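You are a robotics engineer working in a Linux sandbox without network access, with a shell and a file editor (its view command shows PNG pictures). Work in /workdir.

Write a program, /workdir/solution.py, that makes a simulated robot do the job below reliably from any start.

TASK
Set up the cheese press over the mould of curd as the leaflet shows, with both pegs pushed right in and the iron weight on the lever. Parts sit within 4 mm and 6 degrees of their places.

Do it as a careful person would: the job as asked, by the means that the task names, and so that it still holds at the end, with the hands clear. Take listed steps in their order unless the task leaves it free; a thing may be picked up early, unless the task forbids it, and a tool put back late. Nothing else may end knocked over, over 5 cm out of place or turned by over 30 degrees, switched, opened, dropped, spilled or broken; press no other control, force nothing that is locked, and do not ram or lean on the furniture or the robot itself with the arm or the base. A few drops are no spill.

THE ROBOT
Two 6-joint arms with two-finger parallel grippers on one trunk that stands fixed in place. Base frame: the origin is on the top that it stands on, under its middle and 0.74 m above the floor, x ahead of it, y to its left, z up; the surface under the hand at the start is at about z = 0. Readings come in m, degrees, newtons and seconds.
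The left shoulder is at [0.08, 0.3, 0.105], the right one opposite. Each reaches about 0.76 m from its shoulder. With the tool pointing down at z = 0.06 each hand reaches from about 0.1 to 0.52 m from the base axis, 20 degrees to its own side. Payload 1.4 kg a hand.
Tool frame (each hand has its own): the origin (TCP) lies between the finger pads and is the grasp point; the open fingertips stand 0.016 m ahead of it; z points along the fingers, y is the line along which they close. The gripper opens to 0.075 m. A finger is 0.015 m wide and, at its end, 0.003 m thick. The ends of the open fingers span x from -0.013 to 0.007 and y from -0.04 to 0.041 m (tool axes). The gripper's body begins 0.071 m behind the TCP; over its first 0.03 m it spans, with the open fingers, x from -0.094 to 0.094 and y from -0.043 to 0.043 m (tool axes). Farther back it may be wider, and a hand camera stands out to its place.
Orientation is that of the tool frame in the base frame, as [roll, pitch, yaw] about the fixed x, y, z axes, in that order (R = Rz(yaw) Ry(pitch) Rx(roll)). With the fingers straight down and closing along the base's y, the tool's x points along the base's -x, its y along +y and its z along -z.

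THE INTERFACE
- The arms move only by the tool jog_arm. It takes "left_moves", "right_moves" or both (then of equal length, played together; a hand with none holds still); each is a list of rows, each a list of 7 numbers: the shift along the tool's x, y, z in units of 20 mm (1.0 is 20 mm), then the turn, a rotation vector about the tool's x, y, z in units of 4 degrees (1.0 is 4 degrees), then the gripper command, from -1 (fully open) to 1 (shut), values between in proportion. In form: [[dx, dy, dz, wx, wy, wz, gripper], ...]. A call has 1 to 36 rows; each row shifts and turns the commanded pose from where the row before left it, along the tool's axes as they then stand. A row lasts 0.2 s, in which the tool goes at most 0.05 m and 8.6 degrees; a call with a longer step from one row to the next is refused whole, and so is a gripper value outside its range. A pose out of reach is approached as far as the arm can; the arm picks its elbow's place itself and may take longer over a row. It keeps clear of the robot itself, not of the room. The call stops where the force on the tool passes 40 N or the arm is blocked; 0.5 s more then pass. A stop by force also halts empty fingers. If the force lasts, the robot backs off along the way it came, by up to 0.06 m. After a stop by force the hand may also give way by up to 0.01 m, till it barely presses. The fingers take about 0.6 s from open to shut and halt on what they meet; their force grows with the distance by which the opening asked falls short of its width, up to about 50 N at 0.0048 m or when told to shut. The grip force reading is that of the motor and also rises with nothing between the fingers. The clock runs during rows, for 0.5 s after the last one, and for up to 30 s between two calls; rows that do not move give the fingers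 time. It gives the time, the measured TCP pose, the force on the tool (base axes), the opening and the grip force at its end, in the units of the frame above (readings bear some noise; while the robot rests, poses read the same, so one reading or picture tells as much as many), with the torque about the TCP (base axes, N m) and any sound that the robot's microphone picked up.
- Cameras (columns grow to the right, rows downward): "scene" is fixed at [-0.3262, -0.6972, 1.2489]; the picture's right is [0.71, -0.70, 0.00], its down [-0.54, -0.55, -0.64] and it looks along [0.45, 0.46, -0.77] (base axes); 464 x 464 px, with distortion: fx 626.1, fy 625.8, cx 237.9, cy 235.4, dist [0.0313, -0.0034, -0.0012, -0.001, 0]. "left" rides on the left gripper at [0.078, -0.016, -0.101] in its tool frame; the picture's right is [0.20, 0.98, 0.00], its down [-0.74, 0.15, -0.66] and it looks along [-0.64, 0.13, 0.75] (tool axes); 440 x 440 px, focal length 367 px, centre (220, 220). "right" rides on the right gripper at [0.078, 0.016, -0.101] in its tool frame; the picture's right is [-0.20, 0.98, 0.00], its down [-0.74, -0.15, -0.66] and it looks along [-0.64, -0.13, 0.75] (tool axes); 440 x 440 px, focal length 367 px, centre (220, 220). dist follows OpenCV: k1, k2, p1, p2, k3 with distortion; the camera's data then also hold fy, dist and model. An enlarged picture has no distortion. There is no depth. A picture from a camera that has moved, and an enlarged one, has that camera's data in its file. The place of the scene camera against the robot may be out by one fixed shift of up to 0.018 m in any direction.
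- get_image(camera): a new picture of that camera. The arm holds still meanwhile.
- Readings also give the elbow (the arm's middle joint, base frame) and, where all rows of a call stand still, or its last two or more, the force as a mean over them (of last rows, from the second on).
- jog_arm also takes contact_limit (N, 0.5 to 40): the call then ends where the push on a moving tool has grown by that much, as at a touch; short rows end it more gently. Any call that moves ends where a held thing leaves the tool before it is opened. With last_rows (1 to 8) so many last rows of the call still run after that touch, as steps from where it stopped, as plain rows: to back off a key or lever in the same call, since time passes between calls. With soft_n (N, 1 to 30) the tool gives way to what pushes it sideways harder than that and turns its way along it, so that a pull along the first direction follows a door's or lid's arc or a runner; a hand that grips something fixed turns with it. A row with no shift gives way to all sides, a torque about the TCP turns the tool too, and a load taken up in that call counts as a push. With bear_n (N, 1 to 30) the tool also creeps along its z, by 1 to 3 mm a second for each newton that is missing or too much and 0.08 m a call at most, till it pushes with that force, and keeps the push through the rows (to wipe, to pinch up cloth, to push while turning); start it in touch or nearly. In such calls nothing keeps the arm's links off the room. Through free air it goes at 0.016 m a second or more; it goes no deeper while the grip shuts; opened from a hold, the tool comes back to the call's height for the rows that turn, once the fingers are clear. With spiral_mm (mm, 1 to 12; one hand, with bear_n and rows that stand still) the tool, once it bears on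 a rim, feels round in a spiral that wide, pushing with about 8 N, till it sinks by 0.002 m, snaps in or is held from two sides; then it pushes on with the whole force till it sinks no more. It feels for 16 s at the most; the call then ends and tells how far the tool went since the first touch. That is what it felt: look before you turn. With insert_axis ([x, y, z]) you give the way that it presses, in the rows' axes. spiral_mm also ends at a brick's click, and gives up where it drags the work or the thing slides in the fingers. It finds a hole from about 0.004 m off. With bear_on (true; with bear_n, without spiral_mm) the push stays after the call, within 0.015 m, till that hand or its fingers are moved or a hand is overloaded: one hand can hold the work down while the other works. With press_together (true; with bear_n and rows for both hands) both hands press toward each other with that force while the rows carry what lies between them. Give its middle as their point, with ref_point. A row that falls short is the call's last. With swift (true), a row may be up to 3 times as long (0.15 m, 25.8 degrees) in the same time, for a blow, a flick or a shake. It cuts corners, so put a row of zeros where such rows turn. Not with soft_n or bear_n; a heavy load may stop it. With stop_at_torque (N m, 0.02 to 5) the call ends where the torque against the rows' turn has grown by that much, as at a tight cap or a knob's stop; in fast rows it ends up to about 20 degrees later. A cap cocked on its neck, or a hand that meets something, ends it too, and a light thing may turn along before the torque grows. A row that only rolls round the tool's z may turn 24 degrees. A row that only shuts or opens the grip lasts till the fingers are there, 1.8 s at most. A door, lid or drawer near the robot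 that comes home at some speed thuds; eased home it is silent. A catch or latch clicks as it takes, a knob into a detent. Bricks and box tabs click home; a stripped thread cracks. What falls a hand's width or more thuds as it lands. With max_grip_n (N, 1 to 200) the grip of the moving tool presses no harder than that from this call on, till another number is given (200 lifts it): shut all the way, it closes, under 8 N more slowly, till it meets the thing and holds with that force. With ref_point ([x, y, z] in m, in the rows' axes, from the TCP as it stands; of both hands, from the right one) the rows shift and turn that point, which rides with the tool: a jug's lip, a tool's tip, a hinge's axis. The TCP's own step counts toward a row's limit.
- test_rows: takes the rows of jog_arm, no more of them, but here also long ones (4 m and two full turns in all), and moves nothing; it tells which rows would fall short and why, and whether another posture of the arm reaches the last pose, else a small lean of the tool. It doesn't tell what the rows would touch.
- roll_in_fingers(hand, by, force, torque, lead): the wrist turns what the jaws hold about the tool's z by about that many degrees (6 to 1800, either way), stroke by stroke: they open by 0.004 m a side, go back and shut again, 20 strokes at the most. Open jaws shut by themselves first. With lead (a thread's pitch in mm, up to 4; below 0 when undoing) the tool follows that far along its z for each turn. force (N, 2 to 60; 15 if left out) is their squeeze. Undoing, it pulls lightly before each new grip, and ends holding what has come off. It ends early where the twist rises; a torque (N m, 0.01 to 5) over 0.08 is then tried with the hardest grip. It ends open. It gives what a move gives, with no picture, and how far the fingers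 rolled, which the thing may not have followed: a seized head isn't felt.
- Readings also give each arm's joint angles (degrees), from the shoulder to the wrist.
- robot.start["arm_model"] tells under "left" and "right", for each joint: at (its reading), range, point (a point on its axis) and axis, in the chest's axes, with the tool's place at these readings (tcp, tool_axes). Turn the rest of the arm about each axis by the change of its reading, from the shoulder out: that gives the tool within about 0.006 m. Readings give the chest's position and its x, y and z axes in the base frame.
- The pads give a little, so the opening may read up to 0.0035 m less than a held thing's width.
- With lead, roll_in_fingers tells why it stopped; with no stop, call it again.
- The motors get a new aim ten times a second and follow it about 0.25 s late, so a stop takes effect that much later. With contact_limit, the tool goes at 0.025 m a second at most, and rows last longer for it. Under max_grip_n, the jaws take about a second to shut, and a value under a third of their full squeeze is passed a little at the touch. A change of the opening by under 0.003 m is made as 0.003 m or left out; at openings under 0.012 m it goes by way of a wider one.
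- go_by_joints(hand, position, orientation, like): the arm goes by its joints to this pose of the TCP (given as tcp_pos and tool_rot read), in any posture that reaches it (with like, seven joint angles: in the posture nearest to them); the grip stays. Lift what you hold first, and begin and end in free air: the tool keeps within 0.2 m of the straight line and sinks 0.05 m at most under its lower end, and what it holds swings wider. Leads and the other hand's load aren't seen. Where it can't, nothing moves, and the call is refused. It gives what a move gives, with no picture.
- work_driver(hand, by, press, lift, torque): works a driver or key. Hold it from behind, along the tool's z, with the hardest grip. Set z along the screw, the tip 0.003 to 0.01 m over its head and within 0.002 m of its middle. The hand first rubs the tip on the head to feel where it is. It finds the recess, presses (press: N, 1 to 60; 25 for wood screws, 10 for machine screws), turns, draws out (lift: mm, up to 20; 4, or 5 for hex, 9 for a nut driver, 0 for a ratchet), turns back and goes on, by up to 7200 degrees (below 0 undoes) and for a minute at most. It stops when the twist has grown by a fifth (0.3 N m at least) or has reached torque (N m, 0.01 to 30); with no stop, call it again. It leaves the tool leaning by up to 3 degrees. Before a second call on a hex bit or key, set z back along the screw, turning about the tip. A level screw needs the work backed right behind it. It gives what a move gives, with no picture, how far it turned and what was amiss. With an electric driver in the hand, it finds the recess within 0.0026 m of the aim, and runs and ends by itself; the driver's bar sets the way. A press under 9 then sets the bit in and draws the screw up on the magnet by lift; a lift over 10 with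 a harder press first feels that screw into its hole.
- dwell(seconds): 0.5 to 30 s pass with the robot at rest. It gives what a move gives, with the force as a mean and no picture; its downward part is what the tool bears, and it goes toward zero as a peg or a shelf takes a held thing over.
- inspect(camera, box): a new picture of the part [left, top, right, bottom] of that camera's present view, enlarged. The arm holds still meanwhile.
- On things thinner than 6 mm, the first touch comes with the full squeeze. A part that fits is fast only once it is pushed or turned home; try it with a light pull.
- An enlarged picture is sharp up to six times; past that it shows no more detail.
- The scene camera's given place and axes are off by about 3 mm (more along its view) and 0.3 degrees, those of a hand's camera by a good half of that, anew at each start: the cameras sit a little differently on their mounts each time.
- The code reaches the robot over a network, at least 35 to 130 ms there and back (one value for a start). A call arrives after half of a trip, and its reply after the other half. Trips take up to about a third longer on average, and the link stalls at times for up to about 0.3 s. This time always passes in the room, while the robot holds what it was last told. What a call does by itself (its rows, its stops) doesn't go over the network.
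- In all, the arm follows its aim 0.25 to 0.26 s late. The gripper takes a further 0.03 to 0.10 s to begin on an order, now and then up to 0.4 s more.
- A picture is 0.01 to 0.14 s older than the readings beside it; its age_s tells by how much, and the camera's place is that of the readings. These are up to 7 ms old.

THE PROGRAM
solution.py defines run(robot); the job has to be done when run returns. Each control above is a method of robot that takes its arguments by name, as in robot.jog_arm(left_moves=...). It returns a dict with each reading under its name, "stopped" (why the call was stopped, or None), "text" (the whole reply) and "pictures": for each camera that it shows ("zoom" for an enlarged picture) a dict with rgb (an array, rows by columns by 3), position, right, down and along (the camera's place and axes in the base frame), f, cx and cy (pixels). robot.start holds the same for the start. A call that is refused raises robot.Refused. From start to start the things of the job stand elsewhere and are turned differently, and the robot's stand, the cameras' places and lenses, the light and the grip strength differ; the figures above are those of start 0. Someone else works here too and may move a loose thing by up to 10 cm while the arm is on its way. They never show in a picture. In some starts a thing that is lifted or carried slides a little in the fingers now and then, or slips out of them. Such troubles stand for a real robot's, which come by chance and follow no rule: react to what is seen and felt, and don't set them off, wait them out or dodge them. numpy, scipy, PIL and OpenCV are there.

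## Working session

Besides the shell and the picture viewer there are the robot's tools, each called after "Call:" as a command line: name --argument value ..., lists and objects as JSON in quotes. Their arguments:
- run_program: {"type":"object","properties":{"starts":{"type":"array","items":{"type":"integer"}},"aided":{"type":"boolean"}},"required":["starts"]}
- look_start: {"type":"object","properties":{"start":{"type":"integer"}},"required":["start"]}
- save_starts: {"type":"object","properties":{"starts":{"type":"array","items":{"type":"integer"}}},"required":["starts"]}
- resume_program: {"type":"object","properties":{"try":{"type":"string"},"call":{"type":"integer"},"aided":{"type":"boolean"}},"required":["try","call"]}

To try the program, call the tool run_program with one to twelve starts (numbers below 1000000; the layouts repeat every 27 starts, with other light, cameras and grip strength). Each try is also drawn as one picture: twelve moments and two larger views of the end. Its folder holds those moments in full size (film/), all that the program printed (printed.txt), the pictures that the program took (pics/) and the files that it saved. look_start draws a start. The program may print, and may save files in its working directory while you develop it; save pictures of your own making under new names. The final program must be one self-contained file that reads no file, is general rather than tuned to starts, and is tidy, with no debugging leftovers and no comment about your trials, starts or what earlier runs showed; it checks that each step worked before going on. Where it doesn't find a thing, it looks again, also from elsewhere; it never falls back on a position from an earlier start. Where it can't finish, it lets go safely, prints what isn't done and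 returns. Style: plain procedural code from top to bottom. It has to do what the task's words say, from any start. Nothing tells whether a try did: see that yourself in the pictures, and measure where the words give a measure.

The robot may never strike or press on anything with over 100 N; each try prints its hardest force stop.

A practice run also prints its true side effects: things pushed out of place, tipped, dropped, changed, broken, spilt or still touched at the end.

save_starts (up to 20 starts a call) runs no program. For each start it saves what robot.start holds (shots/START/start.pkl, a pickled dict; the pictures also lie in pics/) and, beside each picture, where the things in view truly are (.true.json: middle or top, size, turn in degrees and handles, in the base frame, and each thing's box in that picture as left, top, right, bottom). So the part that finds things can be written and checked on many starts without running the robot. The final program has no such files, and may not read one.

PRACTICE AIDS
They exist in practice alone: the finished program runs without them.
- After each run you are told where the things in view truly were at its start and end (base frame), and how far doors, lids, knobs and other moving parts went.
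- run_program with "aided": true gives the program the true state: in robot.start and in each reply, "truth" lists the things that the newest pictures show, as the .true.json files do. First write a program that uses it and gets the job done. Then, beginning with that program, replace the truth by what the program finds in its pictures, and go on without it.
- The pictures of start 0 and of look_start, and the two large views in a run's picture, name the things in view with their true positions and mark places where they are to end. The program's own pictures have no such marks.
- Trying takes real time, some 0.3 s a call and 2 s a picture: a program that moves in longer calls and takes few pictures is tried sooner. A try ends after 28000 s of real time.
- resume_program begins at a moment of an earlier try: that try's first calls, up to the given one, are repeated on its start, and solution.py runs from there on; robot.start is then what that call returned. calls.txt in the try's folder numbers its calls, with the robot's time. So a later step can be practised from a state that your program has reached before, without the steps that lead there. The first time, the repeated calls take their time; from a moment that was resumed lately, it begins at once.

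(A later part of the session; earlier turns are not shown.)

```bash
cd /workdir && cat src/p8b_search.py
```

```text
# ---------------------------------------------------------------- searching pictures

# Lightness, red against blue and red against green, less the table's; and their spreads.
TONES = {"wood": ((0.05, 0.73, 0.35), (0.4, 0.16, 0.07)), "dark": ((-0.47, 0.48, 0.3), (0.3, 0.16, 0.09)),
         "pale": ((0.5, 0.52, 0.17), (0.4, 0.17, 0.08)), "white": ((0.7, 0.22, 0.06), (0.3, 0.24, 0.08)),
         "paper": ((0.85, 0.05, 0.02), (0.35, 0.15, 0.08)), "steel": ((0.4, 0.05, 0.02), (0.7, 0.1, 0.05)),
         "iron": ((-0.5, 0.06, 0.04), (0.3, 0.1, 0.06)), "red": ((0, 1.05, 1), (0.5, 0.4, 0.35)),
         "cream": ((0.6, 0.4, 0.11), (0.4, 0.17, 0.08)),
         "blue": ((0.1, -0.6, -0.23), (0.5, 0.25, 0.18))}


# The most distinct things come first, and holders before what they hold.
SEARCH_ORDER = ("base", "mould", "leaflet", *POSTS, "peg block", "rack", "lever", "cradle", "rail",
                "dish", "follower", "weight", "ram", "long peg", "short peg")
TABLE_AREA = ((0.36, 0), (0.38, 0.9))
CELLS = np.mgrid[0.03:0.72:0.04, -0.88:0.9:0.04, 0.02:0.03].reshape(3, -1).T
NOTHING = {"match": 0, "share": 0, "worth": 0}
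FOUND, DOUBTED, SURE = 0.3, 0.2, 0.3
# How far a search goes: things as they usually stand, also lying over, or fallen anyhow.
USUAL, LYING, FALLEN = range(3)
# The turn that leaves a thing's outline much the same.
RIVALS = {"base": np.pi, "lever": np.pi, "drilled post": np.pi / 2, "plain post": np.pi / 2}


def grounded(name, T):
    """A thing's pose, shifted so that it touches the table with its middle over the origin."""
    return moved(T, -np.r_[apply(T, MIDDLE[name])[:2], apply(T, CORNERS[name])[:, 2].min()])


def rests(name):
    """The ways in which a thing can lie on a flat top, the usual one first; long sides along x."""
    side, edge = spin(1, np.pi / 2), spin(0, np.pi / 2)
    turns = [np.eye(4)]
    if "post" in name:
        turns += [side, edge @ side]
    elif name == "lever":
        turns += [spin(1, 2.3 * DEG), edge @ spin(2, 2.3 * DEG), inverse(edge) @ spin(2, -2.3 * DEG)]
    elif name in ("long peg", "short peg", "ram"):
        turns += [resting_pose(name)]
    elif name in ("rail", "weight", "follower", "mould"):
        turns += [spin(1, 134 * DEG) if name == "follower" else edge]
    poses = [grounded(name, T) for T in turns]
    if name == "lever":
        poses[0] = moved(poses[0], 0.0052 * UP)
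    return poses


def leaning(name):
    """The ways in which a thing lies with one end on something."""
    poses = rests(name)[name not in UPRIGHT + ("rail",):][:2]
    return [grounded(name, spin(1, tilt * DEG) @ T) for T in poses for tilt in (-22, 22)]


def pixel_grid(view, step):
    return np.mgrid[2:view["size"] - 2:step, 2:view["size"] - 2:step].reshape(2, -1).T


def tinted(w, view):
    """Adds to a view its tones less those of the table."""
    camera, uv = where(w, CAMERAS[view["camera"]]), pixel_grid(view, 8)
    rays = rays_through(view, uv)
    depth, stuff, _ = cast(seen_from(camera, scenery(w, view["camera"])), rays)
    off_middle = np.linalg.norm(apply(camera, rays * depth[:, None]) - (0.35, 0, 0), axis=1)
    u, v = uv[np.argsort(off_middle + 9 * (stuff != "table"))[:sum(stuff == "table") * 2 // 3 + 1]].T
    table = np.median(view["tones"][v, u], 0)
    return dict(view, tints=view["tones"] - np.clip(table, (0, -0.1, -0.05), (9, 0.22, 0.11)))


def likeness(tints, *stuffs):
    """How well colours suit any of these stuffs."""
    misses = [(((tints - TONES[stuff][0]) / TONES[stuff][1]) ** 2).sum(-1) for stuff in stuffs]
    return np.exp(-np.min(misses, 0) / 4)


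def fresh_colour(view, name, known):
    """How well each pixel suits a thing; less where a known thing accounts for it as well."""
    colour, uv = likeness(view["tints"], SHAPES[name][0]["stuff"]), pixel_grid(view, 4)
    stuffs, usual = cast(known, rays_through(view, uv))[1], np.zeros(colour.shape, np.float32)
    for stuff in set(stuffs) & set(TONES):
        u, v = uv[stuffs == stuff].T
        usual[v, u] = likeness(view["tints"][v, u], stuff) > 0.8 * colour[v, u]
    return colour * (1 - 0.3 * cv2.dilate(usual, np.ones((4, 4))))


def inner_points(name):
    balls = part_balls(name)[:len(part_balls(name)) if "peg" not in name else 3]
    return balls[np.linspace(0, len(balls) - 1, 16).astype(int), :3]


def rarity(marks, whole):
    """Weights that make each direction of an outline count alike, its ends as much as its sides."""
    ways, all_ways = (m["normal"] * np.where(m["outline"], m["outward"], 1)[:, None] for m in (marks, whole))
    return marks["length"] / (np.exp(6 * (ways @ all_ways.T - 1)) @ whole["length"] + 0.03 * whole["length"].sum())


def candidates(w, view, name, poses, area):
    """Scores and poses of a thing that rests in one of these poses within an area (middle and
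    half size); the best first, and no two alike."""
    camera = where(w, CAMERAS[view["camera"]])
    known = seen_from(camera, scenery(w, view["camera"], name))
    back, inner, colour = inverse(camera), inner_points(name), fresh_colour(view, name, known)
    grid = pixel_grid(view, 2)
    spread = 9 + int(view["f"] / 50)
    grid = grid[cv2.dilate(cv2.blur(colour, (3, 3)), np.ones((spread, spread)))[grid[:, 1], grid[:, 0]] > 0.5]
    rays, tiles = rays_through(view, grid), grid * 5 // view["size"] @ (1, 5)
    found = []
    for rest in poses:
        depth = (apply(rest, MIDDLE[name])[2] - camera[2, 3]) / np.minimum(rays @ camera[2, :3], -1e-3)
        places = apply(camera, rays * depth[:, None]) * [1, 1, 0]
        possible = (depth > 0.1) & (abs(places[:, :2] - area[0]) < area[1]).all(1)
        possible[possible] = depth[possible] < cast(known, rays[possible])[0]
        reach = np.linalg.norm(apply(rest, CORNERS[name])[:, :2], axis=1).max()
        for tile in np.unique(tiles[possible]):
            group = possible & (tiles == tile)
            centre, size = places[group].mean(0), reach * view["f"] / depth[group].mean()
            blur = 2 if size < 30 else 3 if size < 80 else 5
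            offsets = (places[group] - centre)[::1 + blur // 2, None] @ camera[:3, :3]
            count = 1 if name in ROUND and rest[2, 2] > 0.99 else int(max(2 * size / blur, 24))
            for heading in spin(2, np.arange(count) * 2 * np.pi / count):
                T = moved(heading @ rest, centre)
                uv = np.clip(pixels(view, apply(back @ T, inner) + offsets) + 0.5, 0, view["size"] - 1).astype(int)
                tint = colour[uv[..., 1], uv[..., 0]].mean(1)
                near = np.flatnonzero(tint > 0.3)
                marks = len(near) and edge_marks(view, name, back @ T, [("table", TABLE, back)], 30, True)
                if marks and len(marks["X"]) >= 12:
                    marks["kind"] *= apply(rest, CORNERS[name])[:, 2].min() < 0.02
                    support = edge_support(view, marks, pixels(view, marks["X"] + offsets[near]), blur)
                    score = tint[near] * np.average(support, 1, rarity(marks, marks) ** 0.5)
                    found.append((score.max(), moved(T, camera[:3, :3] @ offsets[near[score.argmax()], 0])))
    return sorted(found, key=lambda pair: -pair[0])


def unlike(found, name, count, far, turn):
    """The first few of the (score, pose) pairs that lie or are turned this far apart."""
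    kept, middle = [], shift(*MIDDLE[name])
    for _, T in found:
        if len(kept) < count and all(np.greater(gap(T @ middle, U @ middle), (far, turn)).any() for U in kept):
            kept.append(T)
    return kept


def draft(w):
    """A copy of what is known, to try a guess on."""
    return dict(w, frames=dict(w["frames"]), cov=w["cov"].copy(), errors=dict(w["errors"]))


def aimed(w, camera, name, T):
    """A draft in which a camera sees the middle of a thing where it would be at T."""
    w = draft(w)
    seen, slope, _ = relative(w, CAMERAS[camera], name)
    middle, wanted = (apply(U, MIDDLE[name]) for U in (seen, inverse(where(w, CAMERAS[camera])) @ T))
    rows = np.vstack([pixel_motion({"f": middle[2] / 0.004}, seen, middle[None])[0].T,
                      np.r_[0, 0, 0, T[2, :3]] / (6 * DEG)])
    correct(w, rows @ slope, (wanted * middle[2] / wanted[2] - middle) / 0.004, np.eye(3))
    return w


def supposing(w, camera, name, T, level):
    """A draft in which a thing is found anew at T."""
    w, about = draft(w), adjoint(pose(T[:3, :3].T))
    height, tilt = (10, 6) if level == FALLEN else (0.7, 0.2)
    set_frame(w, name, "room", T, about @ doubt((200, 200, height), (tilt, tilt, 30)) @ about.T)
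    return aimed(w, camera, name, T)


def clashes(w, name):
    """Whether a thing would lie inside another."""
    balls = np.c_[apply(where(w, name), inner_points(name)), np.zeros(16)]
    return (room_to_things(balls[:, None], obstacles(things(w, name, "leaflet"))) < 0.002).mean() > 0.3


def gripped_in_vain(w, name):
    """Whether the fingers have missed a thing twice where it is thought to be."""
    middle = apply(where(w, name), MIDDLE[name])
    return sum(np.linalg.norm(middle - miss) < 0.025 for miss in w["misses"][name]) > 1


def weigh(w, view, name, wanted=0.7):
    """Fits a thing in a draft. Tells how well its edges and its colour match a view and what
    share of its outline shows; the match is worth less if that is under the wanted share."""
    dev_record(w, view, name)  # DEV
    fit, parent = fit_in(w, view, name, 0), w["frames"][name][0]
    if not fit or fit["length"] < 150:
        return NOTHING
    believe(w, view, name, fit)
    camera = where(w, CAMERAS[view["camera"]])
    others = seen_from(camera, scenery(w, view["camera"], name))
    T, uv = inverse(camera) @ where(w, name), pixel_grid(view, 5)
    holder = [item for item in others if item[0] in ("table", parent)]
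    shown, whole = ({key: value[marks["outline"]] for key, value in marks.items()} for marks in
                    (edge_marks(view, name, T, others, 150), edge_marks(view, name, T, holder, 150, True)))
    _, stuff, owner = cast(others + [(name, SHAPES[name], T)], rays_through(view, uv))
    u, v = uv[(owner == name) & (stuff == SHAPES[name][0]["stuff"])].T
    if len(u) < 20 or min(len(shown["X"]), len(whole["X"])) < 12 or (parent == "room" and clashes(w, name)):
        return NOTHING
    weights = rarity(shown, whole)
    support = np.average(edge_support(view, shown, pixels(view, shown["X"]), 2), None, weights)
    stuffs = ("wood", "dark") if name in POSTS else (SHAPES[name][0]["stuff"],)
    tint = min(likeness(view["tints"][v, u], *stuffs).mean() / 0.55, 1)
    share = min(weights.sum() / rarity(whole, whole).sum(), 1)
    match = (fit["quality"] - 0.1 * max(fit["surprise"] - 3.5, 0)) * max(support, 0) * tint
    match *= 0.6 if gripped_in_vain(w, name) else 1
    dev_weigh(w, view, name, fit, match, support, tint, share)  # DEV
    return {"match": match, "share": share, "worth": match * min(share / wanted, 1), "draft": w,
            "tint": np.median(view["tints"][v, u], 0)}


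def best_of(guesses):
    return max(guesses, key=lambda guess: guess["worth"], default=NOTHING)


def close_up(w, camera, name):
    """An enlarged view of where a thing is thought to be; None if it wouldn't show."""
    square = window(w, camera, name, CORNERS[name])
    if square and marks_due(w, camera, square, name)["length"].sum() > 150:
        return tinted(w, snap(w, camera, square))
    return None


def homes(w, name):
    """Drafts with a thing in each of the places that are made for it."""
    places = []
    if name == "cradle" and "lever" in w["frames"]:
        lever = where(w, "lever")
        heading = spin(2, np.arctan2(lever[1, 0], lever[0, 0]))
        places = [("room", shift(*lever[:2, 3]) @ heading, doubt((8, 1, 0.5), (0.2, 0.2, 1)))]
    elif name == "lever" and "cradle" in w["frames"]:
        places = [("room", where(w, "cradle") @ spin(2, turn) @ rests(name)[0], doubt((8, 1, 1), (0.5, 0.3, 1)))
                  for turn in (0, np.pi)]
    elif name == "ram":
        places = [("rack", shift(x, 0, 0.004), doubt(1, 1.5)) for x in (0.07, 0, -0.07)]
    elif name in ("long peg", "short peg"):
        places = [("peg block", spin(2, turn) @ peg_seat(x, -45, 30), doubt((1, 1, 3), (2, 2, 0)))
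                  for turn in (0, np.pi) for x in (-30, 30)]
    if name == w["step"] and name in w["gripped"] and SEATS[name][0] in w["frames"]:
        anchor = SEATS[name][0]
        lefts = (0, HALF_WAY) if name == "long peg" else (0, 0.015) if name == "short peg" else (0,)
        places += [(anchor, inverse(where(w, anchor)) @ before_seat(w, name, left), doubt(4, 2)) for left in lefts]
    drafts = []
    for parent, T, spread in places:
        if parent == "room" or parent in w["frames"]:
            drafts.append(draft(w))
            set_frame(drafts[-1], name, parent, T, spread)
    return drafts


def guesses(w, view, name, level):
    """Weighs the places where a thing may be in a view: its homes, the table, the top of the
    base, and leaning or lying on other things."""
    camera, poses = view["camera"], rests(name)
    for trial in homes(w, name):
        close = close_up(trial, camera, name)
        yield [weigh(trial, close, name, 0.25)] if close else []
    raised = [moved(T, 0.046 * UP) for T in poses]
    searches = [] if level == USUAL and name in ("ram", "long peg", "short peg") else [(poses[:1], TABLE_AREA)]
    if level == LYING and name in SEATS and "base" in w["frames"]:
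        searches += [(raised, (where(w, "base")[:2, 3], 0.17))]
    if level >= LYING:
        searches += [(poses[1:], TABLE_AREA)]
    if level == FALLEN:
        searches += [(raised, TABLE_AREA), (leaning(name), TABLE_AREA)]
    for poses, area in searches:
        found = [pair for pair in candidates(w, view, name, poses, area) if pair[0] > 0.14]
        for T in unlike(found, name, 3, 0.04, np.inf):
            close, middle = close_up(supposing(w, camera, name, T, LYING), camera, name), apply(T, MIDDLE[name])
            near = candidates(w, close, name, poses, (middle[:2], 0.03)) if close else []
            yield [weigh(supposing(w, camera, name, U, level), close, name) for U in unlike(near, name, 4, 0.01, 0.3)]


def accept(w, name, guess):
    w.update({key: guess["draft"][key] for key in ("frames", "cov", "errors")})
    w["tints"].setdefault(name, []).append(guess["tint"])


def find_in(w, camera, names, level):
    """Searches a camera's view for things; tells which were found."""
    view, found = tinted(w, snap(w, camera)), []
    for name in names:
        best = NOTHING
        for some in guesses(w, view, name, level):
            best = best_of([best] + some)
            if best["worth"] > 1.5 * FOUND:
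                break
        note(w, "find", camera, name, float(best["worth"]), dev_error(best["draft"], name) if best["worth"] else "")  # DEV
        if best["worth"] > FOUND:
            accept(w, name, best)
            w["faith"][name], w["lead"][name] = min(best["worth"] - DOUBTED, 0.7 * SURE), 0.02
            found.append(name)
        elif best["worth"] > 0.1 and best["match"] > DOUBTED:
            w["hints"].append(apply(where(best["draft"], name), MIDDLE[name]))
    return found


def nearness(point, reach):
    return np.exp(-((CELLS - point)[:, :2] ** 2).sum(1) / reach ** 2)


def still_unseen(w, camera, unseen, spot):
    """How much each cell of the table is worth another look, after a look toward a spot."""
    hidden = 0.9 - 0.7 * nearness(spot, 0.15)
    unseen = unseen * np.where(in_sight(w, camera, CELLS), 0.5 if camera == "scene" else 0.25, hidden)
    while w["hints"]:
        near = nearness(w["hints"].pop(), 0.1)
        unseen += 2 * unseen.max() * near * 0.2 ** w["hinted"]
        w["hinted"] += near
    return unseen / unseen.max()


def forget(w, name):
    """Drops a thing that isn't where it was thought to be, unless it is a part of what is built."""
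    if w["done"] and name in w["done"] + ["base"]:
        return
    for other, (parent, _) in list(w["frames"].items()):
        if parent == name:
            forget(w, other)
    for key in ("frames", "tints", "faith"):
        w[key].pop(name)


def turned_round(w, name):
    """A draft with a thing turned the other way that it may seem to stand."""
    w, middle = draft(w), shift(*MIDDLE[name])
    rehang(w, name, w["frames"][name][0], wobble(w, name, 1), middle @ spin(2, RIVALS[name]) @ inverse(middle))
    return w


def confirm(w, camera, name):
    """Checks a find from another side, and forgets one that isn't there."""
    view, T = close_up(w, camera, name), where(w, name)
    if view is None:
        return
    middle, about = apply(T, MIDDLE[name]), adjoint(shift(*-MIDDLE[name]))[:3]
    blur = np.sqrt(np.trace(about @ relative(w, CAMERAS[camera], name)[2] @ about.T))
    drafts = [draft(w)]
    if blur > 0.012:
        found = candidates(w, view, name, [moved(T, -middle * [1, 1, 0])], (middle[:2], 2 * blur + 0.02))
        found = [(score, U) for score, U in found if gap(T, U)[1] < 12 * DEG and score > 0.16]
        drafts = [aimed(w, camera, name, U) for U in unlike(found, name, 3, 0.015, np.inf)]
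    rivals = [turned_round(trial, name) for trial in drafts if name in RIVALS]
    guess, rival = (best_of([weigh(trial, view, name) for trial in some]) for some in (drafts, rivals))
    if guess["match"] < 1.5 * FOUND and guess["share"] > 0.4 and blur < 0.012:
        trial = draft(w)
        loosen(trial, name, wobble(w, name, 4))
        freer = weigh(trial, view, name)
        guess = freer if freer["match"] > guess["match"] + 0.15 else guess
    if rivals:
        w["lead"][name] += (guess["match"] - rival["match"]) * min(guess["share"], rival["share"]) ** 2
        if w["lead"][name] < 0:
            guess, w["lead"][name] = rival, -w["lead"][name]
    if guess["worth"] > FOUND if blur > 0.012 else guess["match"] > DOUBTED + 0.05:
        accept(w, name, guess)
    elif blur > 0.012:
        return
    w["faith"][name] = min(w["faith"][name] + (guess["match"] - DOUBTED) * guess["share"] ** 2, 2 * SURE)
    note(w, "confirm", camera, name, float(guess["match"]), float(guess["share"]), blur / MM, "faith", w["faith"][name], w["lead"][name])  # DEV
    if w["faith"][name] < 0:
        forget(w, name)


def look_from_above(w, points, weights):
    """Takes a hand's camera high over the points that weigh most, and checks all that it sees."""
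    near = np.exp(-((points[:, None] - points) ** 2).sum(-1) / 0.15 ** 2)
    spot = points[np.argmax(near @ weights * weights ** 0.2)]
    hand = overlook(w, spot, points, weights)
    for name in SEARCH_ORDER:
        if name in w["frames"] and name not in w["astray"] and not holder_of(w, name):
            confirm(w, hand, name)
    return hand, spot


def missing(w):
    return [name for name in SEARCH_ORDER if name not in w["frames"]]


def sort_posts(w):
    """Names the posts by their wood: the drilled one is the darker."""
    drilled, plain = (np.mean(w["tints"][post], 0) @ (1, 3, -3) if post in w["frames"] else 0.85 for post in POSTS)
    note(w, "POSTS", drilled, plain)  # DEV
    if drilled > plain:
        names = dict(zip(POSTS, POSTS[::-1]))
        for key in ("frames", "block", "tints", "faith", "lead"):
            w[key] = {names.get(name, name): value for name, value in w[key].items()}


def tour(w, looks, level):
    """Looks over the table till each thing is found and has been seen from more than one side."""
    find_in(w, "scene", missing(w), level)
    unseen, patience = still_unseen(w, "scene", 1, np.zeros(3)), dict.fromkeys(SEARCH_ORDER, 1.0)
    for _ in range(looks):
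        sort_posts(w)
        unsure = [name for name in SEARCH_ORDER if w["faith"].get(name, 1) < SURE and patience[name] > 0.3]
        note(w, "TOUR", unsure, missing(w))  # DEV
        if not unsure and not missing(w):
            break
        middle = np.mean([T[1, 3] for _, T in things(w)] + [0])
        points = np.vstack([CELLS] + [apply(where(w, name), inner_points(name) * (1.1, 1.1, 1)) for name in unsure])
        weights = np.r_[unseen * np.exp(-((CELLS[:, 1] - middle) / 0.62) ** 4) * bool(missing(w)),
                        np.repeat([2 * patience[name] for name in unsure], 16)]
        hand, spot = look_from_above(w, points, weights)
        for name, seen in zip(unsure, in_sight(w, hand, points[len(CELLS):]).reshape(-1, 16)):
            patience[name] *= 0.95 - 0.35 * seen.mean()
        for name in find_in(w, hand, missing(w), level):
            patience[name] = 1.0
            confirm(w, "scene", name)
        unseen = still_unseen(w, hand, unseen, spot)


def find_all(w):
    """Finds the things: first as they usually stand, then however they may lie."""
    tour(w, 7, USUAL)
    tour(w, 22, LYING)
    sort_posts(w)
    sideways = np.concatenate([apply(T, CORNERS[name])[:, 1] for name, T in things(w)] + [[0]])
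    w["span"] = sideways.min(), sideways.max()
    w["cov"] *= 2


def survey(w, name, looks):
    """Measures a thing with the free hands' cameras from so many sides, or more till it is sure
    to be there; False if it isn't."""
    w["floor"] = 0.0
    for hand in sorted(2 * HANDS, key=lambda hand: gap(shift(*shoulder(hand)), where(w, name))[0]):
        if name in w["frames"] and not w["held"][hand] and (looks > 0 or w["faith"][name] < SURE):
            make_way(w, hand)
            if watch(w, hand, [name], CORNERS[name], lead_doubt(w, name, MIDDLE[name], "room", 0)):
                confirm(w, hand, name)
                look_round(w, hand)
                looks -= 1
    return w["faith"].get(name, 0) > 0.8 * SURE


def find_anew(w, camera, name):
    """Searches a camera's view for a thing, and keeps the find only if other views bear it out."""
    if not find_in(w, camera, [name], FALLEN):
        return False
    sure = survey(w, name, 2)
    if not sure and name in w["frames"]:
        forget(w, name)
    return sure


def seek(w, name):
    """Looks for a thing that isn't where it was: from where the cameras are, then from above."""
    note(w, "SEEK", name)  # DEV
    middle = where(w, name)[:3, 3] if name in w["frames"] else (0.36, 0, 0)
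    unseen, w["hinted"] = 1 / (1 + (np.linalg.norm((CELLS - middle)[:, :2], axis=1) / 0.15) ** 3), 0
    if any(find_anew(w, camera, name) for camera in CAMERAS):
        return True
    for attempt in range(14):
        for hand in HANDS:
            if not w["held"][hand] and where(w, hand)[2, 3] < TALLEST:
                rise(w, hand)
        w["floor"], camera = TALLEST, "scene"
        if attempt:
            camera, spot = look_from_above(w, CELLS, unseen)
        else:
            for hand in HANDS:
                make_way(w, hand)
        if find_anew(w, camera, name):
            return True
        unseen = still_unseen(w, camera, unseen, spot if attempt else np.zeros(3))
    w["floor"] = 0.0
    return False
```

```bash
cd /workdir && cat src/p8_plans.py && grep -a -n "PUT IN drilled\|TAKE drilled" runs/030_start61/log.txt | cut -c1-200
```

```text
# ---------------------------------------------------------------- the leaflet's places, and plans

def peg_seat(x, y, z):
    return shift(x * MM, y * MM, z * MM) @ spin(0, -np.pi / 2)


PIVOT = shift(-0.1316, 0, 0.0223)

# In the leaflet's order: what each part sits on, its seat in that one's frame, how far it
# goes in, and the most newtons that it is pushed with.
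SEATS = {"dish": ("base", shift(-0.055, 0, 0.046), 0.007, 4),
         "mould": ("base", shift(-0.055, 0, 0.05), 0.014, 4),
         "follower": ("mould", shift(z=0.048), 0.024, 4),
         "drilled post": ("base", shift(-0.13, 0, 0.0167), 0.03, 5),
         "plain post": ("base", shift(0.02, 0, 0.0167), 0.03, 5),
         "long peg": ("base", peg_seat(-130, -56, 31), 0.0805, 4),
         "rail": ("base", shift(-0.055, 0, 0.1649), 0.09, 4),
         "ram": ("rail", shift(z=-0.0289), 0.0444, 4),
         "lever": ("drilled post", shift(z=0.2161) @ inverse(PIVOT), 0.033, 3),
         "short peg": ("drilled post", peg_seat(0, -14.9, 216.1), 0.0385, 2.5),
         "weight": ("lever", shift(0.1388, 0, 0.036), 0.027, 3)}
POSTS = ("drilled post", "plain post")
HALF_WAY = 0.05

# For each part: the points of it that go in first, what they meet, and how much to picture.
LEADS = {"dish": [((0, 0, 0), "base", 0.07)],
         "mould": [((0, 0, 0.01), "dish", 0.06)],
         "follower": [((0, 0, 0), "mould", 0.05)],
         "drilled post": [((0, 0, 0), "base", 0.04)],
         "plain post": [((0, 0, 0), "base", 0.04)],
         "long peg": [((0, 0, 0.075), "base", 0.04)],
         "rail": [((-0.075, 0, 0), "drilled post", 0.04), ((0.075, 0, 0), "plain post", 0.04)],
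         "ram": [((0, 0, 0), "rail", 0.035)],
         "lever": [((-0.132, 0, 0.011), "drilled post", 0.04), ((0.018, 0, 0.011), "plain post", 0.04)],
         "short peg": [((0, 0, 0.03), "drilled post", 0.035)],
         "weight": [((0, 0, 0.005), "lever", 0.045)]}


def way_in(name):
    return UP if "peg" in name else -UP


def seat_of(w, name):
    """Where a part belongs, in the room; the rail and the lever go by the posts' tops."""
    anchor, T = SEATS[name][:2]
    if name == "mould" == w["step"] and os.path.exists("/workdir/dev/OFFSET"):  # DEV
        T = T @ shift(0.002, -0.002)  # DEV
    if name not in ("rail", "lever"):
        return where(w, anchor) @ T
    base = where(w, "base")
    a, b = (apply(inverse(base) @ where(w, post), (0, 0, 0.2161)) for post in POSTS)
    heading = spin(2, np.arctan2(b[1] - a[1], b[0] - a[0]))
    if name == "rail":
        return base @ shift(*(a + b)[:2] / 2, T[2, 3]) @ heading
    return base @ shift(*a) @ heading @ inverse(PIVOT)


def before_seat(w, name, left):
    """The pose of a part with this much of its way in still to go."""
    return seat_of(w, name) @ shift(*-way_in(name) * left)


def off_line(w, name):
    """How far a part is from its seat along its way in, and how far beside that way."""
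    points = np.array([point for point, _, _ in LEADS[name]])
    miss = apply(inverse(seat_of(w, name)) @ where(w, name), points) - points
    along = miss @ way_in(name)
    return -along.mean(), np.linalg.norm(miss - np.outer(along, way_in(name)), axis=1).max()


def lead_doubt(w, name, point, meets, slack=0.7):
    """The spread of a point against what it meets (room axes), less some along its way in."""
    T = where(w, name)
    across = T[:3, :3] @ (np.eye(3) - slack * np.outer(way_in(name), way_in(name))) @ adjoint(shift(*-np.array(point)))[:3]
    return across @ relative(w, meets, name)[2] @ across.T


def is_entered(w, name):
    left, aside = off_line(w, name)
    return -0.01 < left < SEATS[name][2] and aside < 0.007


def is_home(w, name):
    """Whether a part lies in its seat. The lever has play at its pin and rests on the ram."""
    off = inverse(seat_of(w, name)) @ where(w, name)
    far = np.linalg.norm(apply(off, MIDDLE[name]) - MIDDLE[name])
    loose = name == "lever"
    return (not holder_of(w, name) and far < (0.007 if loose else 0.002 if "peg" in name else 0.0032)
            and off[2, 2] > np.cos((7 if loose else 4) * DEG))


def freeing(w, name):
    """The shift that frees a thing from where it lies."""
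    T = where(w, name)
    if name == w["step"] and is_entered(w, name):
        return before_seat(w, name, SEATS[name][2] + 0.012)[:3, 3] - T[:3, 3]
    if "peg" in name and "peg block" in w["frames"]:
        local = inverse(where(w, "peg block")) @ T
        tip = apply(local, (0, 0, SEATS[name][2]))
        if (abs(tip - MIDDLE["peg block"]) < (0.05, 0.046, 0.018)).all():
            return -where(w, "peg block")[:3, 1] * (tip[1] + 0.053 * np.sign(local[1, 2]))
    return UP * (0.042 if name == "ram" else 0.03)


def way_out_of(w, name, drawn=0):
    by = freeing(w, name)
    return [moved(where(w, name), a) for a in np.linspace(drawn * unit(by), by, 3)]


def way_into(w, name, left=0):
    return [before_seat(w, name, a) for a in np.linspace(left, SEATS[name][2] + 0.012, 3)]


def levelling_grasps(w, hand, count):
    """Grasps that hold the lever level, each with the room that it takes."""
    lever = where(w, "lever")
    grasps = sliding_grasps(w, "lever", lever, seat_of(w, "lever"), [hand], count)
    for grasp in grasps:
        tools = with_backs(lever @ grasp["G"][None], [grasp["back"]])
        grasp["balls"] = swept(w, hand, "lever", [grasp["row"]], tools)[0]
        own_side = SIDE[hand] * (tools[0][0] - lever @ PIVOT)[1, 3]
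        grasp["value"] *= np.clip(1 + own_side / 0.15, 0.25, 1)
    return grasps


def company_for(w, hand, name):
    """For the short peg, the other hand has to hold the lever."""
    return levelling_grasps(w, OTHER[hand], 24) if name == "short peg" else None


def plan_slide(w, name, start, goal, shares=(0.5, 0.2)):
    """The first grasp for sliding a peg to a goal, in one go or more, and how far it slides."""
    plan = dict((sliding_grasps(w, name, start, goal) + [{"value": 0}])[0], share=1)
    for k, share in enumerate(shares):
        if plan["value"] < 1.2 * share:
            middle = between(start, goal, share)
            first = plan_slide(w, name, start, middle, ())
            value = 0.7 * min(first["value"], plan_slide(w, name, middle, goal, shares[:k])["value"])
            if value > plan["value"]:
                plan = dict(first, value=value, share=share)
    return plan


def plan_step(w, name):
    """The best route of a part to its seat. The long peg may be gripped anew half way out or in."""
    company = {hand: company_for(w, hand, name) for hand in HANDS}
    outs, ins = [(0, {"value": 9})], [(0, {"value": 9})]
    if name == "long peg":
        ins.append((HALF_WAY, plan_slide(w, name, before_seat(w, name, HALF_WAY), seat_of(w, name))))
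        drawn = np.linalg.norm(freeing(w, name)) - 0.039
        if not holder_of(w, name) and drawn > 0.01:
            outs.append((drawn, plan_slide(w, name, where(w, name), way_out_of(w, name, drawn)[0])))
    routes = []
    for (drawn, draw), (left, finish) in itertools.product(outs, ins):
        if min(draw["value"], finish["value"]) > 0 and all(route["value"] < 1 for route in routes):
            route = plan_route(w, name, way_out_of(w, name, drawn), way_into(w, name, left), company)
            if route:
                value = min(route["value"], 2 * draw["value"], 2 * finish["value"])
                routes.append(dict(route, value=value * 0.8 ** np.count_nonzero([drawn, left]),
                                   drawn=drawn, draw=draw, left=left))
    return max(routes, key=lambda route: route["value"], default=None)


def best_grip(w, name):
    firsts = first_grasps(w, name, way_out_of(w, name)).values()
    return max(0, *((first["score"] * GRASPS[name]["merit"]).max() for first in firsts))


def pushes(w, name, count):
    """Free straight pushes on the foot of a thing: where each starts and ends, and the thing's pose then."""
    T, rng = where(w, name), w["rng"]
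    own, others = obstacles([(name, T)]), obstacles(things(w, name))
    balls, middle = placed(T, part_balls(name)), apply(T, MIDDLE[name])
    flat = (balls[:, :3] - middle) * [1, 1, 0]
    feet = balls[:, :3] + np.outer(0.006 - balls[:, 3], UP)
    feet, free = feet[feet[:, 2] < feet[:, 2].min() + 0.012], min(room_to_things(balls[None], others)[0], 0.003)
    for foot, side in zip(feet[rng.integers(len(feet), size=count)], rng.integers(4, size=count)):
        way = apply(spin(2, side * np.pi / 2 + side % 2 * rng.uniform(-0.5, 0.5)), np.linalg.svd(flat)[2][0])
        if any(way @ barred > 0.8 for barred in w["barred"]):
            continue
        line = np.c_[foot - np.outer(np.arange(0, 0.4, 0.002), way), np.zeros(200)]
        touch = line[np.argmax(room_to_things(line[:, None], own) > 0.004), :3]
        step, motions = way * rng.uniform(0.025, 0.11) / 6, [np.eye(4)]
        for k in range(6):
            at = touch + k * step
            arm = (at - apply(motions[-1], middle)) * [1, 1, 0]
            turn = np.cross(arm, step)[2] / (arm @ arm + 0.8 * flat.var(0).sum())
            motions.append(shift(*at + step) @ spin(2, turn) @ shift(*-at) @ motions[-1])
        if motions[-1][0, 0] > 0.6 and room_to_things(placed(np.array(motions), balls), others).min() > free - 0.002:
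            yield touch - 0.008 * way, touch + 6 * step, motions[-1] @ T


def plan_shove(w, name):
    """A push with shut fingers to where a thing can be gripped: the hand, its poses, and the thing's."""
    plans, rng = [], w["rng"]
    for (start, end, after), hand in itertools.product(list(pushes(w, name, 150)), HANDS):
        tools = spin(2, rng.uniform(0, 7, 150)) @ spin(1, rng.uniform(2, np.pi, 150)) @ spin(2, rng.uniform(0, 7, 150))
        way = np.array([moved(tools @ shift(z=-0.016), tip) for tip in (start + 0.04 * UP, start, (start + end) / 2, end)])
        score = reach_score(w, hand, way).min(0)
        way, score = way[:, score > 0][:, :30], score[score > 0][:30]
        for T, but in zip(way if len(score) else [], (None, None, name, name)):
            space = dict(space_for(w, hand, but, alone=True), balls=closing_balls(hand, 0, 0), nimble=NIMBLE)
            score = np.minimum(score, (room(space, reading_for(w, hand, T, 1)) - 0.002) / 0.016)
        if len(score) and score.max() > 0 and not w["held"][hand]:
            plans.append((score.max(), hand, way[:, score.argmax()], after))

    def worth(plan):
        grip = best_grip(dict(w, frames={**w["frames"], name: ("room", plan[3])}), name)
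        return all_told(plan[0], grip + 0.1 / (1 + 3 * gap(plan[3], shift(0.3))[0]))

    plans.sort(key=lambda plan: -plan[0] * rng.uniform(0.3, 1))
    return max(plans[:16], key=worth, default=None)


def hardness(score):
    return 1 / (np.maximum(score, 0) + 0.04)


def step_hardness(w, name, site, firsts):
    """About how hard a step would be with the base at this site."""
    w = dict(w, frames=dict(w["frames"], base=("room", site)))
    for earlier in list(SEATS)[:list(SEATS).index(name)]:
        w["frames"][earlier] = ("room", seat_of(w, earlier))
    costs = []
    for hand in HANDS:
        last = ratings(w, hand, name, way_into(w, name), company=company_for(w, hand, name))
        ending = hardness(last["score"] * GRASPS[name]["merit"])
        costs.append((hardness(firsts[hand]["score"]) + ending).min())
        costs.append(min(hardness(first["score"]).min() for first in firsts.values()) + ending.min()
                     + (3 if "peg" in name else 1.5))
    return min(costs)


def better_sites(w):
    """Routes for the base to sites where the arms can build the press with more ease."""
    here = {"station": where(w, "base"), "cost": 0}
    routes = routes_to_table(w, "base", way_out_of(w, "base"), 6000)
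    for route in routes:
        far, turn = gap(here["station"], route["station"])
        route["cost"] = 6 + hardness(route["value"]) + 4 * far + 0.3 * turn
    routes.sort(key=lambda route: route["cost"])
    for name, count in (("long peg", 110), ("lever", 45), ("weight", 34), ("rail", 26), ("short peg", 20),
                        ("plain post", 10), ("drilled post", 8), ("ram", 6), ("mould", 4), ("dish", 4)):
        firsts = first_grasps(w, name, way_out_of(w, name, HALF_WAY if name == "long peg" else 0))
        routes = routes[:count]
        for route in [here] + routes:
            cost = step_hardness(w, name, route["station"], firsts)
            route["cost"] += cost
            route.setdefault("costs", []).append(cost)  # DEV
        routes.sort(key=lambda route: route["cost"])
    for route in [here] + routes[:2]:  # DEV
        note(w, "SITE", route["station"][:2, 3] / MM, round(to_twist(route["station"])[5] / DEG), route["cost"], np.array(route["costs"]))  # DEV
    return [route for route in routes if route["cost"] < here["cost"]]
584: 235.6   114 TAKE drilled post right [ -4.8   0.  128.5] [-0.  -0.3 -0.9] 4
1102: 650.0   293 TAKE drilled post right [ -5.    0.  171.4] [ 0.  -0.5 -0.9] 0
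1131: 678.6   294 PUT IN drilled post right [ 0.9  0.1 -0.5] [ 49.7  -3.4 109.7  18.7 124.   26.5]
```

```bash
cd /workdir && sed -n 1095,1260p runs/030_start61/log.txt | grep -av "^ *fit.* \(base\|rack\|cradle\|peg block\|leaflet\|weight\|rail\|lever\|dish\|mould\|follower\|plain post\|ram\|long peg\|short peg\) " | cut -c1-190 | head -90
```

```text
 650.0   292    fit 519 scene drilled post q0.79 s0.2 n336 
 650.0   292    fit 519 scene rack q0.76 s0.2 n315 
 650.0   292    fit 519 scene rail q0.77 s0.2 n429 
 650.0   292    fit 519 scene peg block q0.71 s0.6 n204 
 650.0   292    fit 519 scene dish q0.63 s0.7 n75 
 650.0   292    fit 519 scene ram q0.38 s0.5 n85 
 650.0   293 ROUTE drilled post 1.39 0 0
 650.0   293 TAKE drilled post right [ -5.    0.  171.4] [ 0.  -0.5 -0.9] 0
 650.0   293 path left 0.04 2
 656.9   293 arrived left [ 0.3 -0.3  0.6 -0.6  0.5 -0.4]
 656.9   293 path right 0.04 2
 663.4   293 arrived right [ 0.7  0.1 -0.1  0.3  0.2  0.5]
 663.4   293    fit 524 right drilled post q0.70 s1.5 n882 
 663.4   293    fit 524 right peg block q0.71 s2.0 n240 
 663.4   293    fit 524 right long peg q0.81 s0.8 n208 
 663.4   293    fit 524 right short peg q0.83 s0.5 n109 
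 663.4   293    fit 525 right drilled post q0.68 s1.0 n1332 
 665.7   293    fit 527 right drilled post q0.59 s0.7 n1728 
 665.7   293 at grasp 0.45 [ 0.3  1.7  0.5 -0.   0.2 -0.4] [ 1.  -2.6 -3.4]
 667.2   293 at grasp 0.2 [ 0.8  1.   0.6 -0.   0.1 -0.1] [ 0.9 -2.8 -3.5]
 670.8   293 at grasp 0 [ 0.  -0.3  0.6  0.2  0.  -0. ] [ 0.3 -0.8 -0.5]
 672.9   293 closed 29.5 56.2
 675.3   293 lift [ 0.8  1.2  0.5  0.3 -0.2  0.3] [-0.6  2.   2.8] 29.5
 678.6   293 lift [-0.5 -0.8 -1.5  0.4 -0.3 -0.1] [-0.2 -1.7 -2.1] 29.5
 678.6   293    fit 539 right drilled post q0.79 s0.6 n724 
 678.6   293    fit 540 scene drilled post q0.75 s0.9 n1410 
 678.6   294    fit 541 scene base q0.53 s0.5 n285 
 678.6   294    fit 541 scene lever q0.74 s0.5 n228 
 678.6   294    fit 541 scene cradle q0.47 s0.4 n109 
 678.6   294    fit 541 scene drilled post q0.70 s0.3 n298 
 678.6   294    fit 541 scene plain post q0.58 s0.4 n342 
 678.6   294    fit 541 scene rack q0.72 s0.3 n316 
 678.6   294    fit 541 scene rail q0.78 s0.1 n429 
 678.6   294    fit 541 scene peg block q0.78 s0.6 n204 
 678.6   294    fit 541 scene ram q0.38 s0.5 n85 
 678.6   294 ROUTE drilled post 3.6 0 0
 678.6   294 PUT IN drilled post right [ 0.9  0.1 -0.5] [ 49.7  -3.4 109.7  18.7 124.   26.5]
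 678.6   295 path right 0.04 4
 687.4   295 arrived right [ 0.1  0.2  0.6 -0.6  0.3  0.1]
 687.4   295    fit 544 scene base q0.55 s0.4 n282 
 687.4   295    fit 544 scene lever q0.65 s0.4 n222 
 687.4   295    fit 544 scene cradle q0.48 s0.4 n109 
 687.4   295    fit 544 scene plain post q0.56 s0.2 n340 
 687.4   295    fit 544 scene rack q0.81 s0.1 n318 
 687.4   295    fit 544 scene rail q0.76 s0.1 n429 
 687.4   295    fit 544 scene peg block q0.74 s0.5 n204 
 687.4   296    fit 544 scene ram q0.47 s0.4 n85 
 687.4   296    fit 545 scene base q0.51 s0.6 n522 
 689.8   296 line up drilled post [36.4  2. ] 3.96
 689.8   298 watch left ['base', 'drilled post'] 40 3.96 [0.9 1.  1.1]
 689.8   298 path left 0.04 2
 698.9   298 arrived left [-0.3  0.3  0.5 -0.7 -0.6 -0. ]
 698.9   298    fit BAD 549 left base q0.32 s0.8 n1140 
 698.9   298    fit 549 left lever q0.84 s0.8 n411 
 698.9   298    fit 549 left cradle q0.37 s0.8 n384 
 698.9   298    fit BAD 549 left drilled post q0.17 s2.6 n738 
 698.9   298    fit 549 left mould q0.85 s1.2 n627 
 698.9   298    fit 549 left dish q0.88 s0.3 n267 
 698.9   298    fit 549 left follower q0.49 s1.0 n234 
 698.9   298    fit BAD 550 left base q0.22 s1.1 n1417 
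 698.9   299    fit BAD 550 left drilled post q0.19 s2.8 n1147 
 703.3   299    fit BAD 555 left base q0.26 s1.3 n1455 
 703.3   299    fit BAD 555 left drilled post q0.19 s2.1 n1134 
 703.3   299 line up drilled post [39.1  1.4] 3.97
 703.3   301 watch left ['base', 'drilled post'] 40 3.97 [1.  1.1 1.2]
 703.3   301 path left 0.04 2
 708.9   301 arrived left [-0.3 -0.3 -0.4  0.4 -0.5 -0.1]
 708.9   301    fit 558 left base q0.72 s2.3 n1026 
 708.9   301    fit 558 left lever q0.56 s0.2 n675 
 708.9   301    fit 558 left cradle q0.49 s1.5 n483 
 708.9   301    fit BAD 558 left drilled post q0.16 s1.2 n555 
 708.9   301    fit 558 left plain post q0.56 s0.9 n199 
 708.9   301    fit 558 left mould q0.79 s0.7 n705 
 708.9   301    fit 558 left dish q0.91 s0.2 n373 
 708.9   301    fit 558 left follower q0.52 s0.5 n328 
 708.9   301    fit 559 left base q0.77 s1.6 n1072 
 708.9   302    fit BAD 559 left drilled post q0.16 s2.2 n1183 
 713.2   302    fit 564 left base q0.76 s1.5 n1080 
 713.2   302    fit BAD 564 left drilled post q0.16 s1.6 n1174 
 713.2   302 line up drilled post [38.5  0.9] 3.96
 713.2   304 watch left ['base', 'drilled post'] 40 3.96 [1.  1.1 1.1]
 713.2   304 path left 0.04 2
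 717.5   304 arrived left [ 0.2  0.6 -0.1 -0.3  0.3 -0.2]
 717.5   304    fit 567 left base q0.69 s1.3 n954 
 717.5   304    fit 567 left lever q0.60 s1.2 n687 
 717.5   304    fit 567 left cradle q0.64 s1.0 n414 
 717.5   304    fit BAD 567 left drilled post q0.16 s2.8 n723 
 717.5   304    fit BAD 567 left plain post q0.08 s0.3 n562 
 717.5   304    fit 567 left mould q0.79 s0.9 n352 
 717.5   304    fit 567 left dish q0.88 s0.2 n406 
```

```bash
cd /workdir && cat src/pz_dev.py | head -120; cat dev/refit1.py
```

```text
#DEV{
import sys, time, pickle, os
sys.path.insert(0, "/workdir/dev")
np.set_printoptions(precision=1, suppress=True, linewidth=170)


def note(w, *words):
    if "log" in w:
        print("%6.1f %5.0f" % (w.get("reply", {}).get("clock", 0), time.process_time()),
              *[round(x, 2) if isinstance(x, float) else x for x in words], file=w["log"], flush=True)


def dev_reply(w, reply):
    if reply.get("clock", 0) > 2900:
        raise RuntimeError("dev time cap")
    if "log" in w:
        for t in reply.get("truth") or []:
            w["truth"][t["name"]] = t


def dev_fit(w, view, name, fit):
    if "log" not in w or fit is None:
        return
    bad = fit["worth"] < GOOD_FIT
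    note(w, "   fit%s" % (" BAD" if bad else ""), w["calls"], view["camera"], name, "q%.2f s%.1f n%d" % (fit["quality"], fit["surprise"], fit["length"]), "slid %d" % fit["slid"] if fit["slid"] else "")
    pickle.dump({"call": w["calls"], "name": name, "camera": view["camera"], "f": view["f"], "centre": view["centre"], "pose": fit["pose"],
                 "quality": fit["quality"], "spread": relative(w, CAMERAS[view["camera"]], name)[2],
                 "w": {k: w[k] for k in ("frames", "q", "width", "errors", "load", "held")}}, w["fits"])
    w["fits"].flush()
    view.setdefault("raw", np.clip(view["rgb"], 0, 255).astype(np.uint8)[..., ::-1])
    img = view.setdefault("drawn", view["raw"].copy())
    uv = pixels(view, apply(fit["pose"] @ inverse(fit["about"]), fit["marks"]["X"]))
    for (u, v), m in zip(uv, fit["match"]):
        if 0 <= u < view["size"] - 1 and 0 <= v < view["size"] - 1:
            img[int(round(v)), int(round(u))] = (0, 255, 0) if m > 0.4 else (255, 0, 255)
    os.makedirs("fits", exist_ok=True)
    cv2.imwrite("fits/%04d.png" % w["calls"], img)


def dev_sent(w, hand, before, aims):
    if "log" in w:
        stack = [f.name for f in __import__("traceback").extract_stack()][-7:-2]
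        pickle.dump({"hand": hand, "q0": before[0], "aim0": before[1], "q": w["q"][hand], "aim": w["aim"][hand], "aims": np.array(aims)[-4:],
                     "bias": w["bias"][hand], "plain": aim_for(w, hand, w["q"][hand]) - w["bias"][hand], "held": w["held"][hand],
                     "stack": stack, "clock": w["reply"]["clock"], "force": w["reply"][hand + "_ft_force"]}, w["sent"])
        w["sent"].flush()


def true_world(w):
    import truth
    P = truth.true_poses(list(w["truth"].values()), fixtures=False)
    return P


def dev_truth(w):
    if "cheese press base" not in w["truth"] or "base" not in w["frames"]:
        return
    P = true_world(w)
    B, b = inverse(P["base"]), inverse(where(w, "base"))
    note(w, "TRUTH base", P["base"][:3, 3] / MM, w["truth"]["cheese press base"]["yaw"], "believed", where(w, "base")[:3, 3] / MM)
    import truth
    for t in w["truth"].values():
        n = truth.NAMES.get(t["name"])
        if n in SEATS and n in w["frames"] and w["frames"][n][0] != "room":
            note(w, "TRUTH", n, apply(B, t["centre"]) / MM, t["yaw"], t["tilt"], t["foot_top_z"], "believed", apply(b @ where(w, n), MIDDLE[n]) / MM)


def dev_error(w, name):
    if not w.get("truth"):
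        return ""
    P = dev_poses(w)
    A = where(w, name)
    out = []
    for other in (POSTS if name in POSTS else [name]):
        if other in P:
            S = spin(2, np.array([0, np.pi])) if name in ("peg block", "rack", "cradle") else np.eye(4)[None] if name == "leaflet" else symmetries(name)
            S = spin(2, np.arange(36) * 10 * DEG) if name in POSTS and abs(A[2, 2]) < 0.5 else S
            out.append((np.linalg.norm(apply(A, MIDDLE[name]) - apply(P[other], MIDDLE[name])), min(gap(A @ s, P[other])[1] for s in S), other == name))
    if not out:
        return "?"
    far, turn, same = min(out)
    return "%s %.0fmm %.0fd%s" % ("ok" if far < 0.045 and turn < 15 * DEG else "WRONG", far / MM, turn / DEG, "" if same else " other")


def dev_weigh(w, view, name, fit, worth, support, tint, share):
    note(w, "   weigh", getattr(w["robot"], "w", {}).get("calls"), view["camera"], name, "%.2f = q%.2f e%.2f t%.2f n%d" % (worth, fit["quality"], support, tint, 100 * share), dev_error(w, name), "s%.1f" % fit["surprise"])


def dev_record(w, view, name):
    if "weighs" in w:
        T, _, spread = relative(w, CAMERAS[view["camera"]], name)
        small = {k: w[k] for k in ("frames", "q", "width", "errors", "load", "held", "block", "truth")}
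        pickle.dump({"call": w["robot"].w["calls"], "name": name, "camera": view["camera"], "f": view["f"], "centre": view["centre"],
                     "table": (view["tones"] - view["tints"])[0, 0], "w": small, "spread": spread}, w["weighs"])
        w["weighs"].flush()


class Counting:
    def __init__(self, w):
        self.w, self.robot = w, w["robot"]

    def __getattr__(self, key):
        if key not in ("start", "Refused", "w"):
            self.w["calls"] += 1
        return getattr(self.robot, key)


def dev_begin(w):
    import truth
    w["robot"], w["fits"] = Counting(w), open("fits.pkl", "wb")
    w["weighs"], w["sent"] = open("weighs.pkl", "wb"), open("sent.pkl", "wb")
    w["log"], w["truth"], w["calls"] = open("log.txt", "w"), {}, 0
    for t in w["robot"].start.get("truth") or []:
        w["truth"][t["name"]] = t


def dev_poses(w):
    import truth
    P = truth.true_poses(list(w["truth"].values()))
    if "peg block" in P:
import sys;sys.path.insert(0,'/workdir/dev');sys.path.insert(0,'/workdir/tools')
from restore import *
from pic import pic
np.set_printoptions(precision=1,suppress=True,linewidth=170)
def again(run,call,name):
    s=[s for s in states(run) if s['call']==call and s['name']==name][0]
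    w=restore(run,call);w.update(s['w'])
    rgb=cv2.imread(pic('/workdir/runs/'+run,call))[...,::-1]
    view=make_view({'rgb':rgb,'f':s['f'],'cx':s['centre'][0]+.5,'cy':s['centre'][1]+.5});view['camera']=s['camera']
    return w,view,s
def draw_fit(view,X,match=None):
    img=np.clip(view['rgb'],0,255).astype(np.uint8)[...,::-1].copy()
    for k,(u,v) in enumerate(pixels(view,X)):
        if 0<=u<view['size']-1 and 0<=v<view['size']-1: cv2.circle(img,(int(round(u)),int(round(v))),1,(0,255,0) if match is not None and match[k]>.4 else (255,0,255),-1)
    return img
if __name__=='__main__':
    run,call,name=sys.argv[1],int(sys.argv[2]),sys.argv[3]
    w,view,s=again(run,call,name);cam=CAMERAS[view['camera']]
    T=relative(w,cam,name)[0];others=seen_from(where(w,cam),scenery(w,view['camera'],name))
    print('sd',np.sqrt(np.diag(s['spread']))/np.repeat([MM,DEG],3))
    imgs=[draw_fit(view,edge_marks(view,name,T,others,260)['X'])]
    for size in (0,0,3,4,12):
        f=fit_part(view,name,T,1.5*(s['spread']+wobble(w,name,size))+doubt(.3,.1),others,w['rng'])
        print(size,'q%.2f weak%.2f s%.1f n%d'%(f['quality'],f['weakest'],f['surprise'],f['length']),to_twist(inverse(T)@f['pose'])/np.repeat([MM,DEG],3))
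        imgs.append(draw_fit(view,apply(f['pose']@inverse(f['about']),f['marks']['X']),f['match']))
    cv2.imwrite('/workdir/v/a.png',np.vstack([np.hstack(imgs[:3]),np.hstack(imgs[3:])]))
```

```bash
cd /workdir && python3 - <<'E'
import glob,re,collections
out=collections.defaultdict(list)
for f in sorted(glob.glob('runs/02[5-9]_*/log.txt')+glob.glob('runs/030_*/log.txt')):
    last=None
    for l in open(f,errors='ignore'):
        m=re.search(r'line up (.*?) \[.*\] ([\d.]+)',l)
        if m: last=(m[1],float(m[2]))
        elif last and ' drive ' in l:
            out[last[0]].append(last[1]);last=None
for k,v in out.items(): print(k,len(v),sorted(v)[len(v)//2],sorted(v)[-8:])
E
for s in 24 62; do echo == $s; grep -a -n "PUT IN short peg" runs/030_start$s/log.txt | cut -c1-80; done
```

```text
dish 36 0.5 [0.54, 0.54, 0.55, 0.58, 0.58, 0.59, 0.62, 1.12]
mould 37 0.52 [0.57, 0.58, 0.59, 0.59, 0.59, 0.59, 0.6, 0.78]
follower 35 0.54 [0.59, 0.59, 0.59, 0.59, 0.63, 0.64, 0.81, 1.42]
drilled post 35 0.54 [0.59, 0.59, 0.59, 0.61, 0.65, 0.66, 0.68, 3.96]
plain post 38 0.54 [0.58, 0.58, 0.62, 0.66, 1.59, 1.92, 1.98, 2.28]
long peg 30 0.59 [0.6, 0.67, 0.69, 0.69, 0.7, 0.71, 0.71, 0.87]
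rail 35 0.53 [0.76, 1.1, 1.14, 1.41, 1.47, 2.79, 3.84, 3.95]
ram 29 0.52 [0.59, 0.6, 0.61, 0.63, 0.65, 0.75, 0.87, 1.05]
lever 29 0.67 [1.12, 1.21, 1.23, 1.4, 1.92, 2.01, 2.02, 2.03]
short peg 46 0.65 [0.77, 0.77, 0.79, 0.8, 0.87, 0.9, 0.96, 1.07]
weight 28 0.52 [0.56, 0.56, 0.58, 0.58, 0.59, 0.59, 0.6, 0.66]
== 24
1874:1583.4   532 PUT IN short peg left [ 0.3 -1.   0. ] [ 44.1 -14.  148.1 -45.
== 62
2038:1447.9   536 PUT IN short peg left [ 0.4 -0.9 -0. ] [ 50.8  -4.2 140.2 -45.
```

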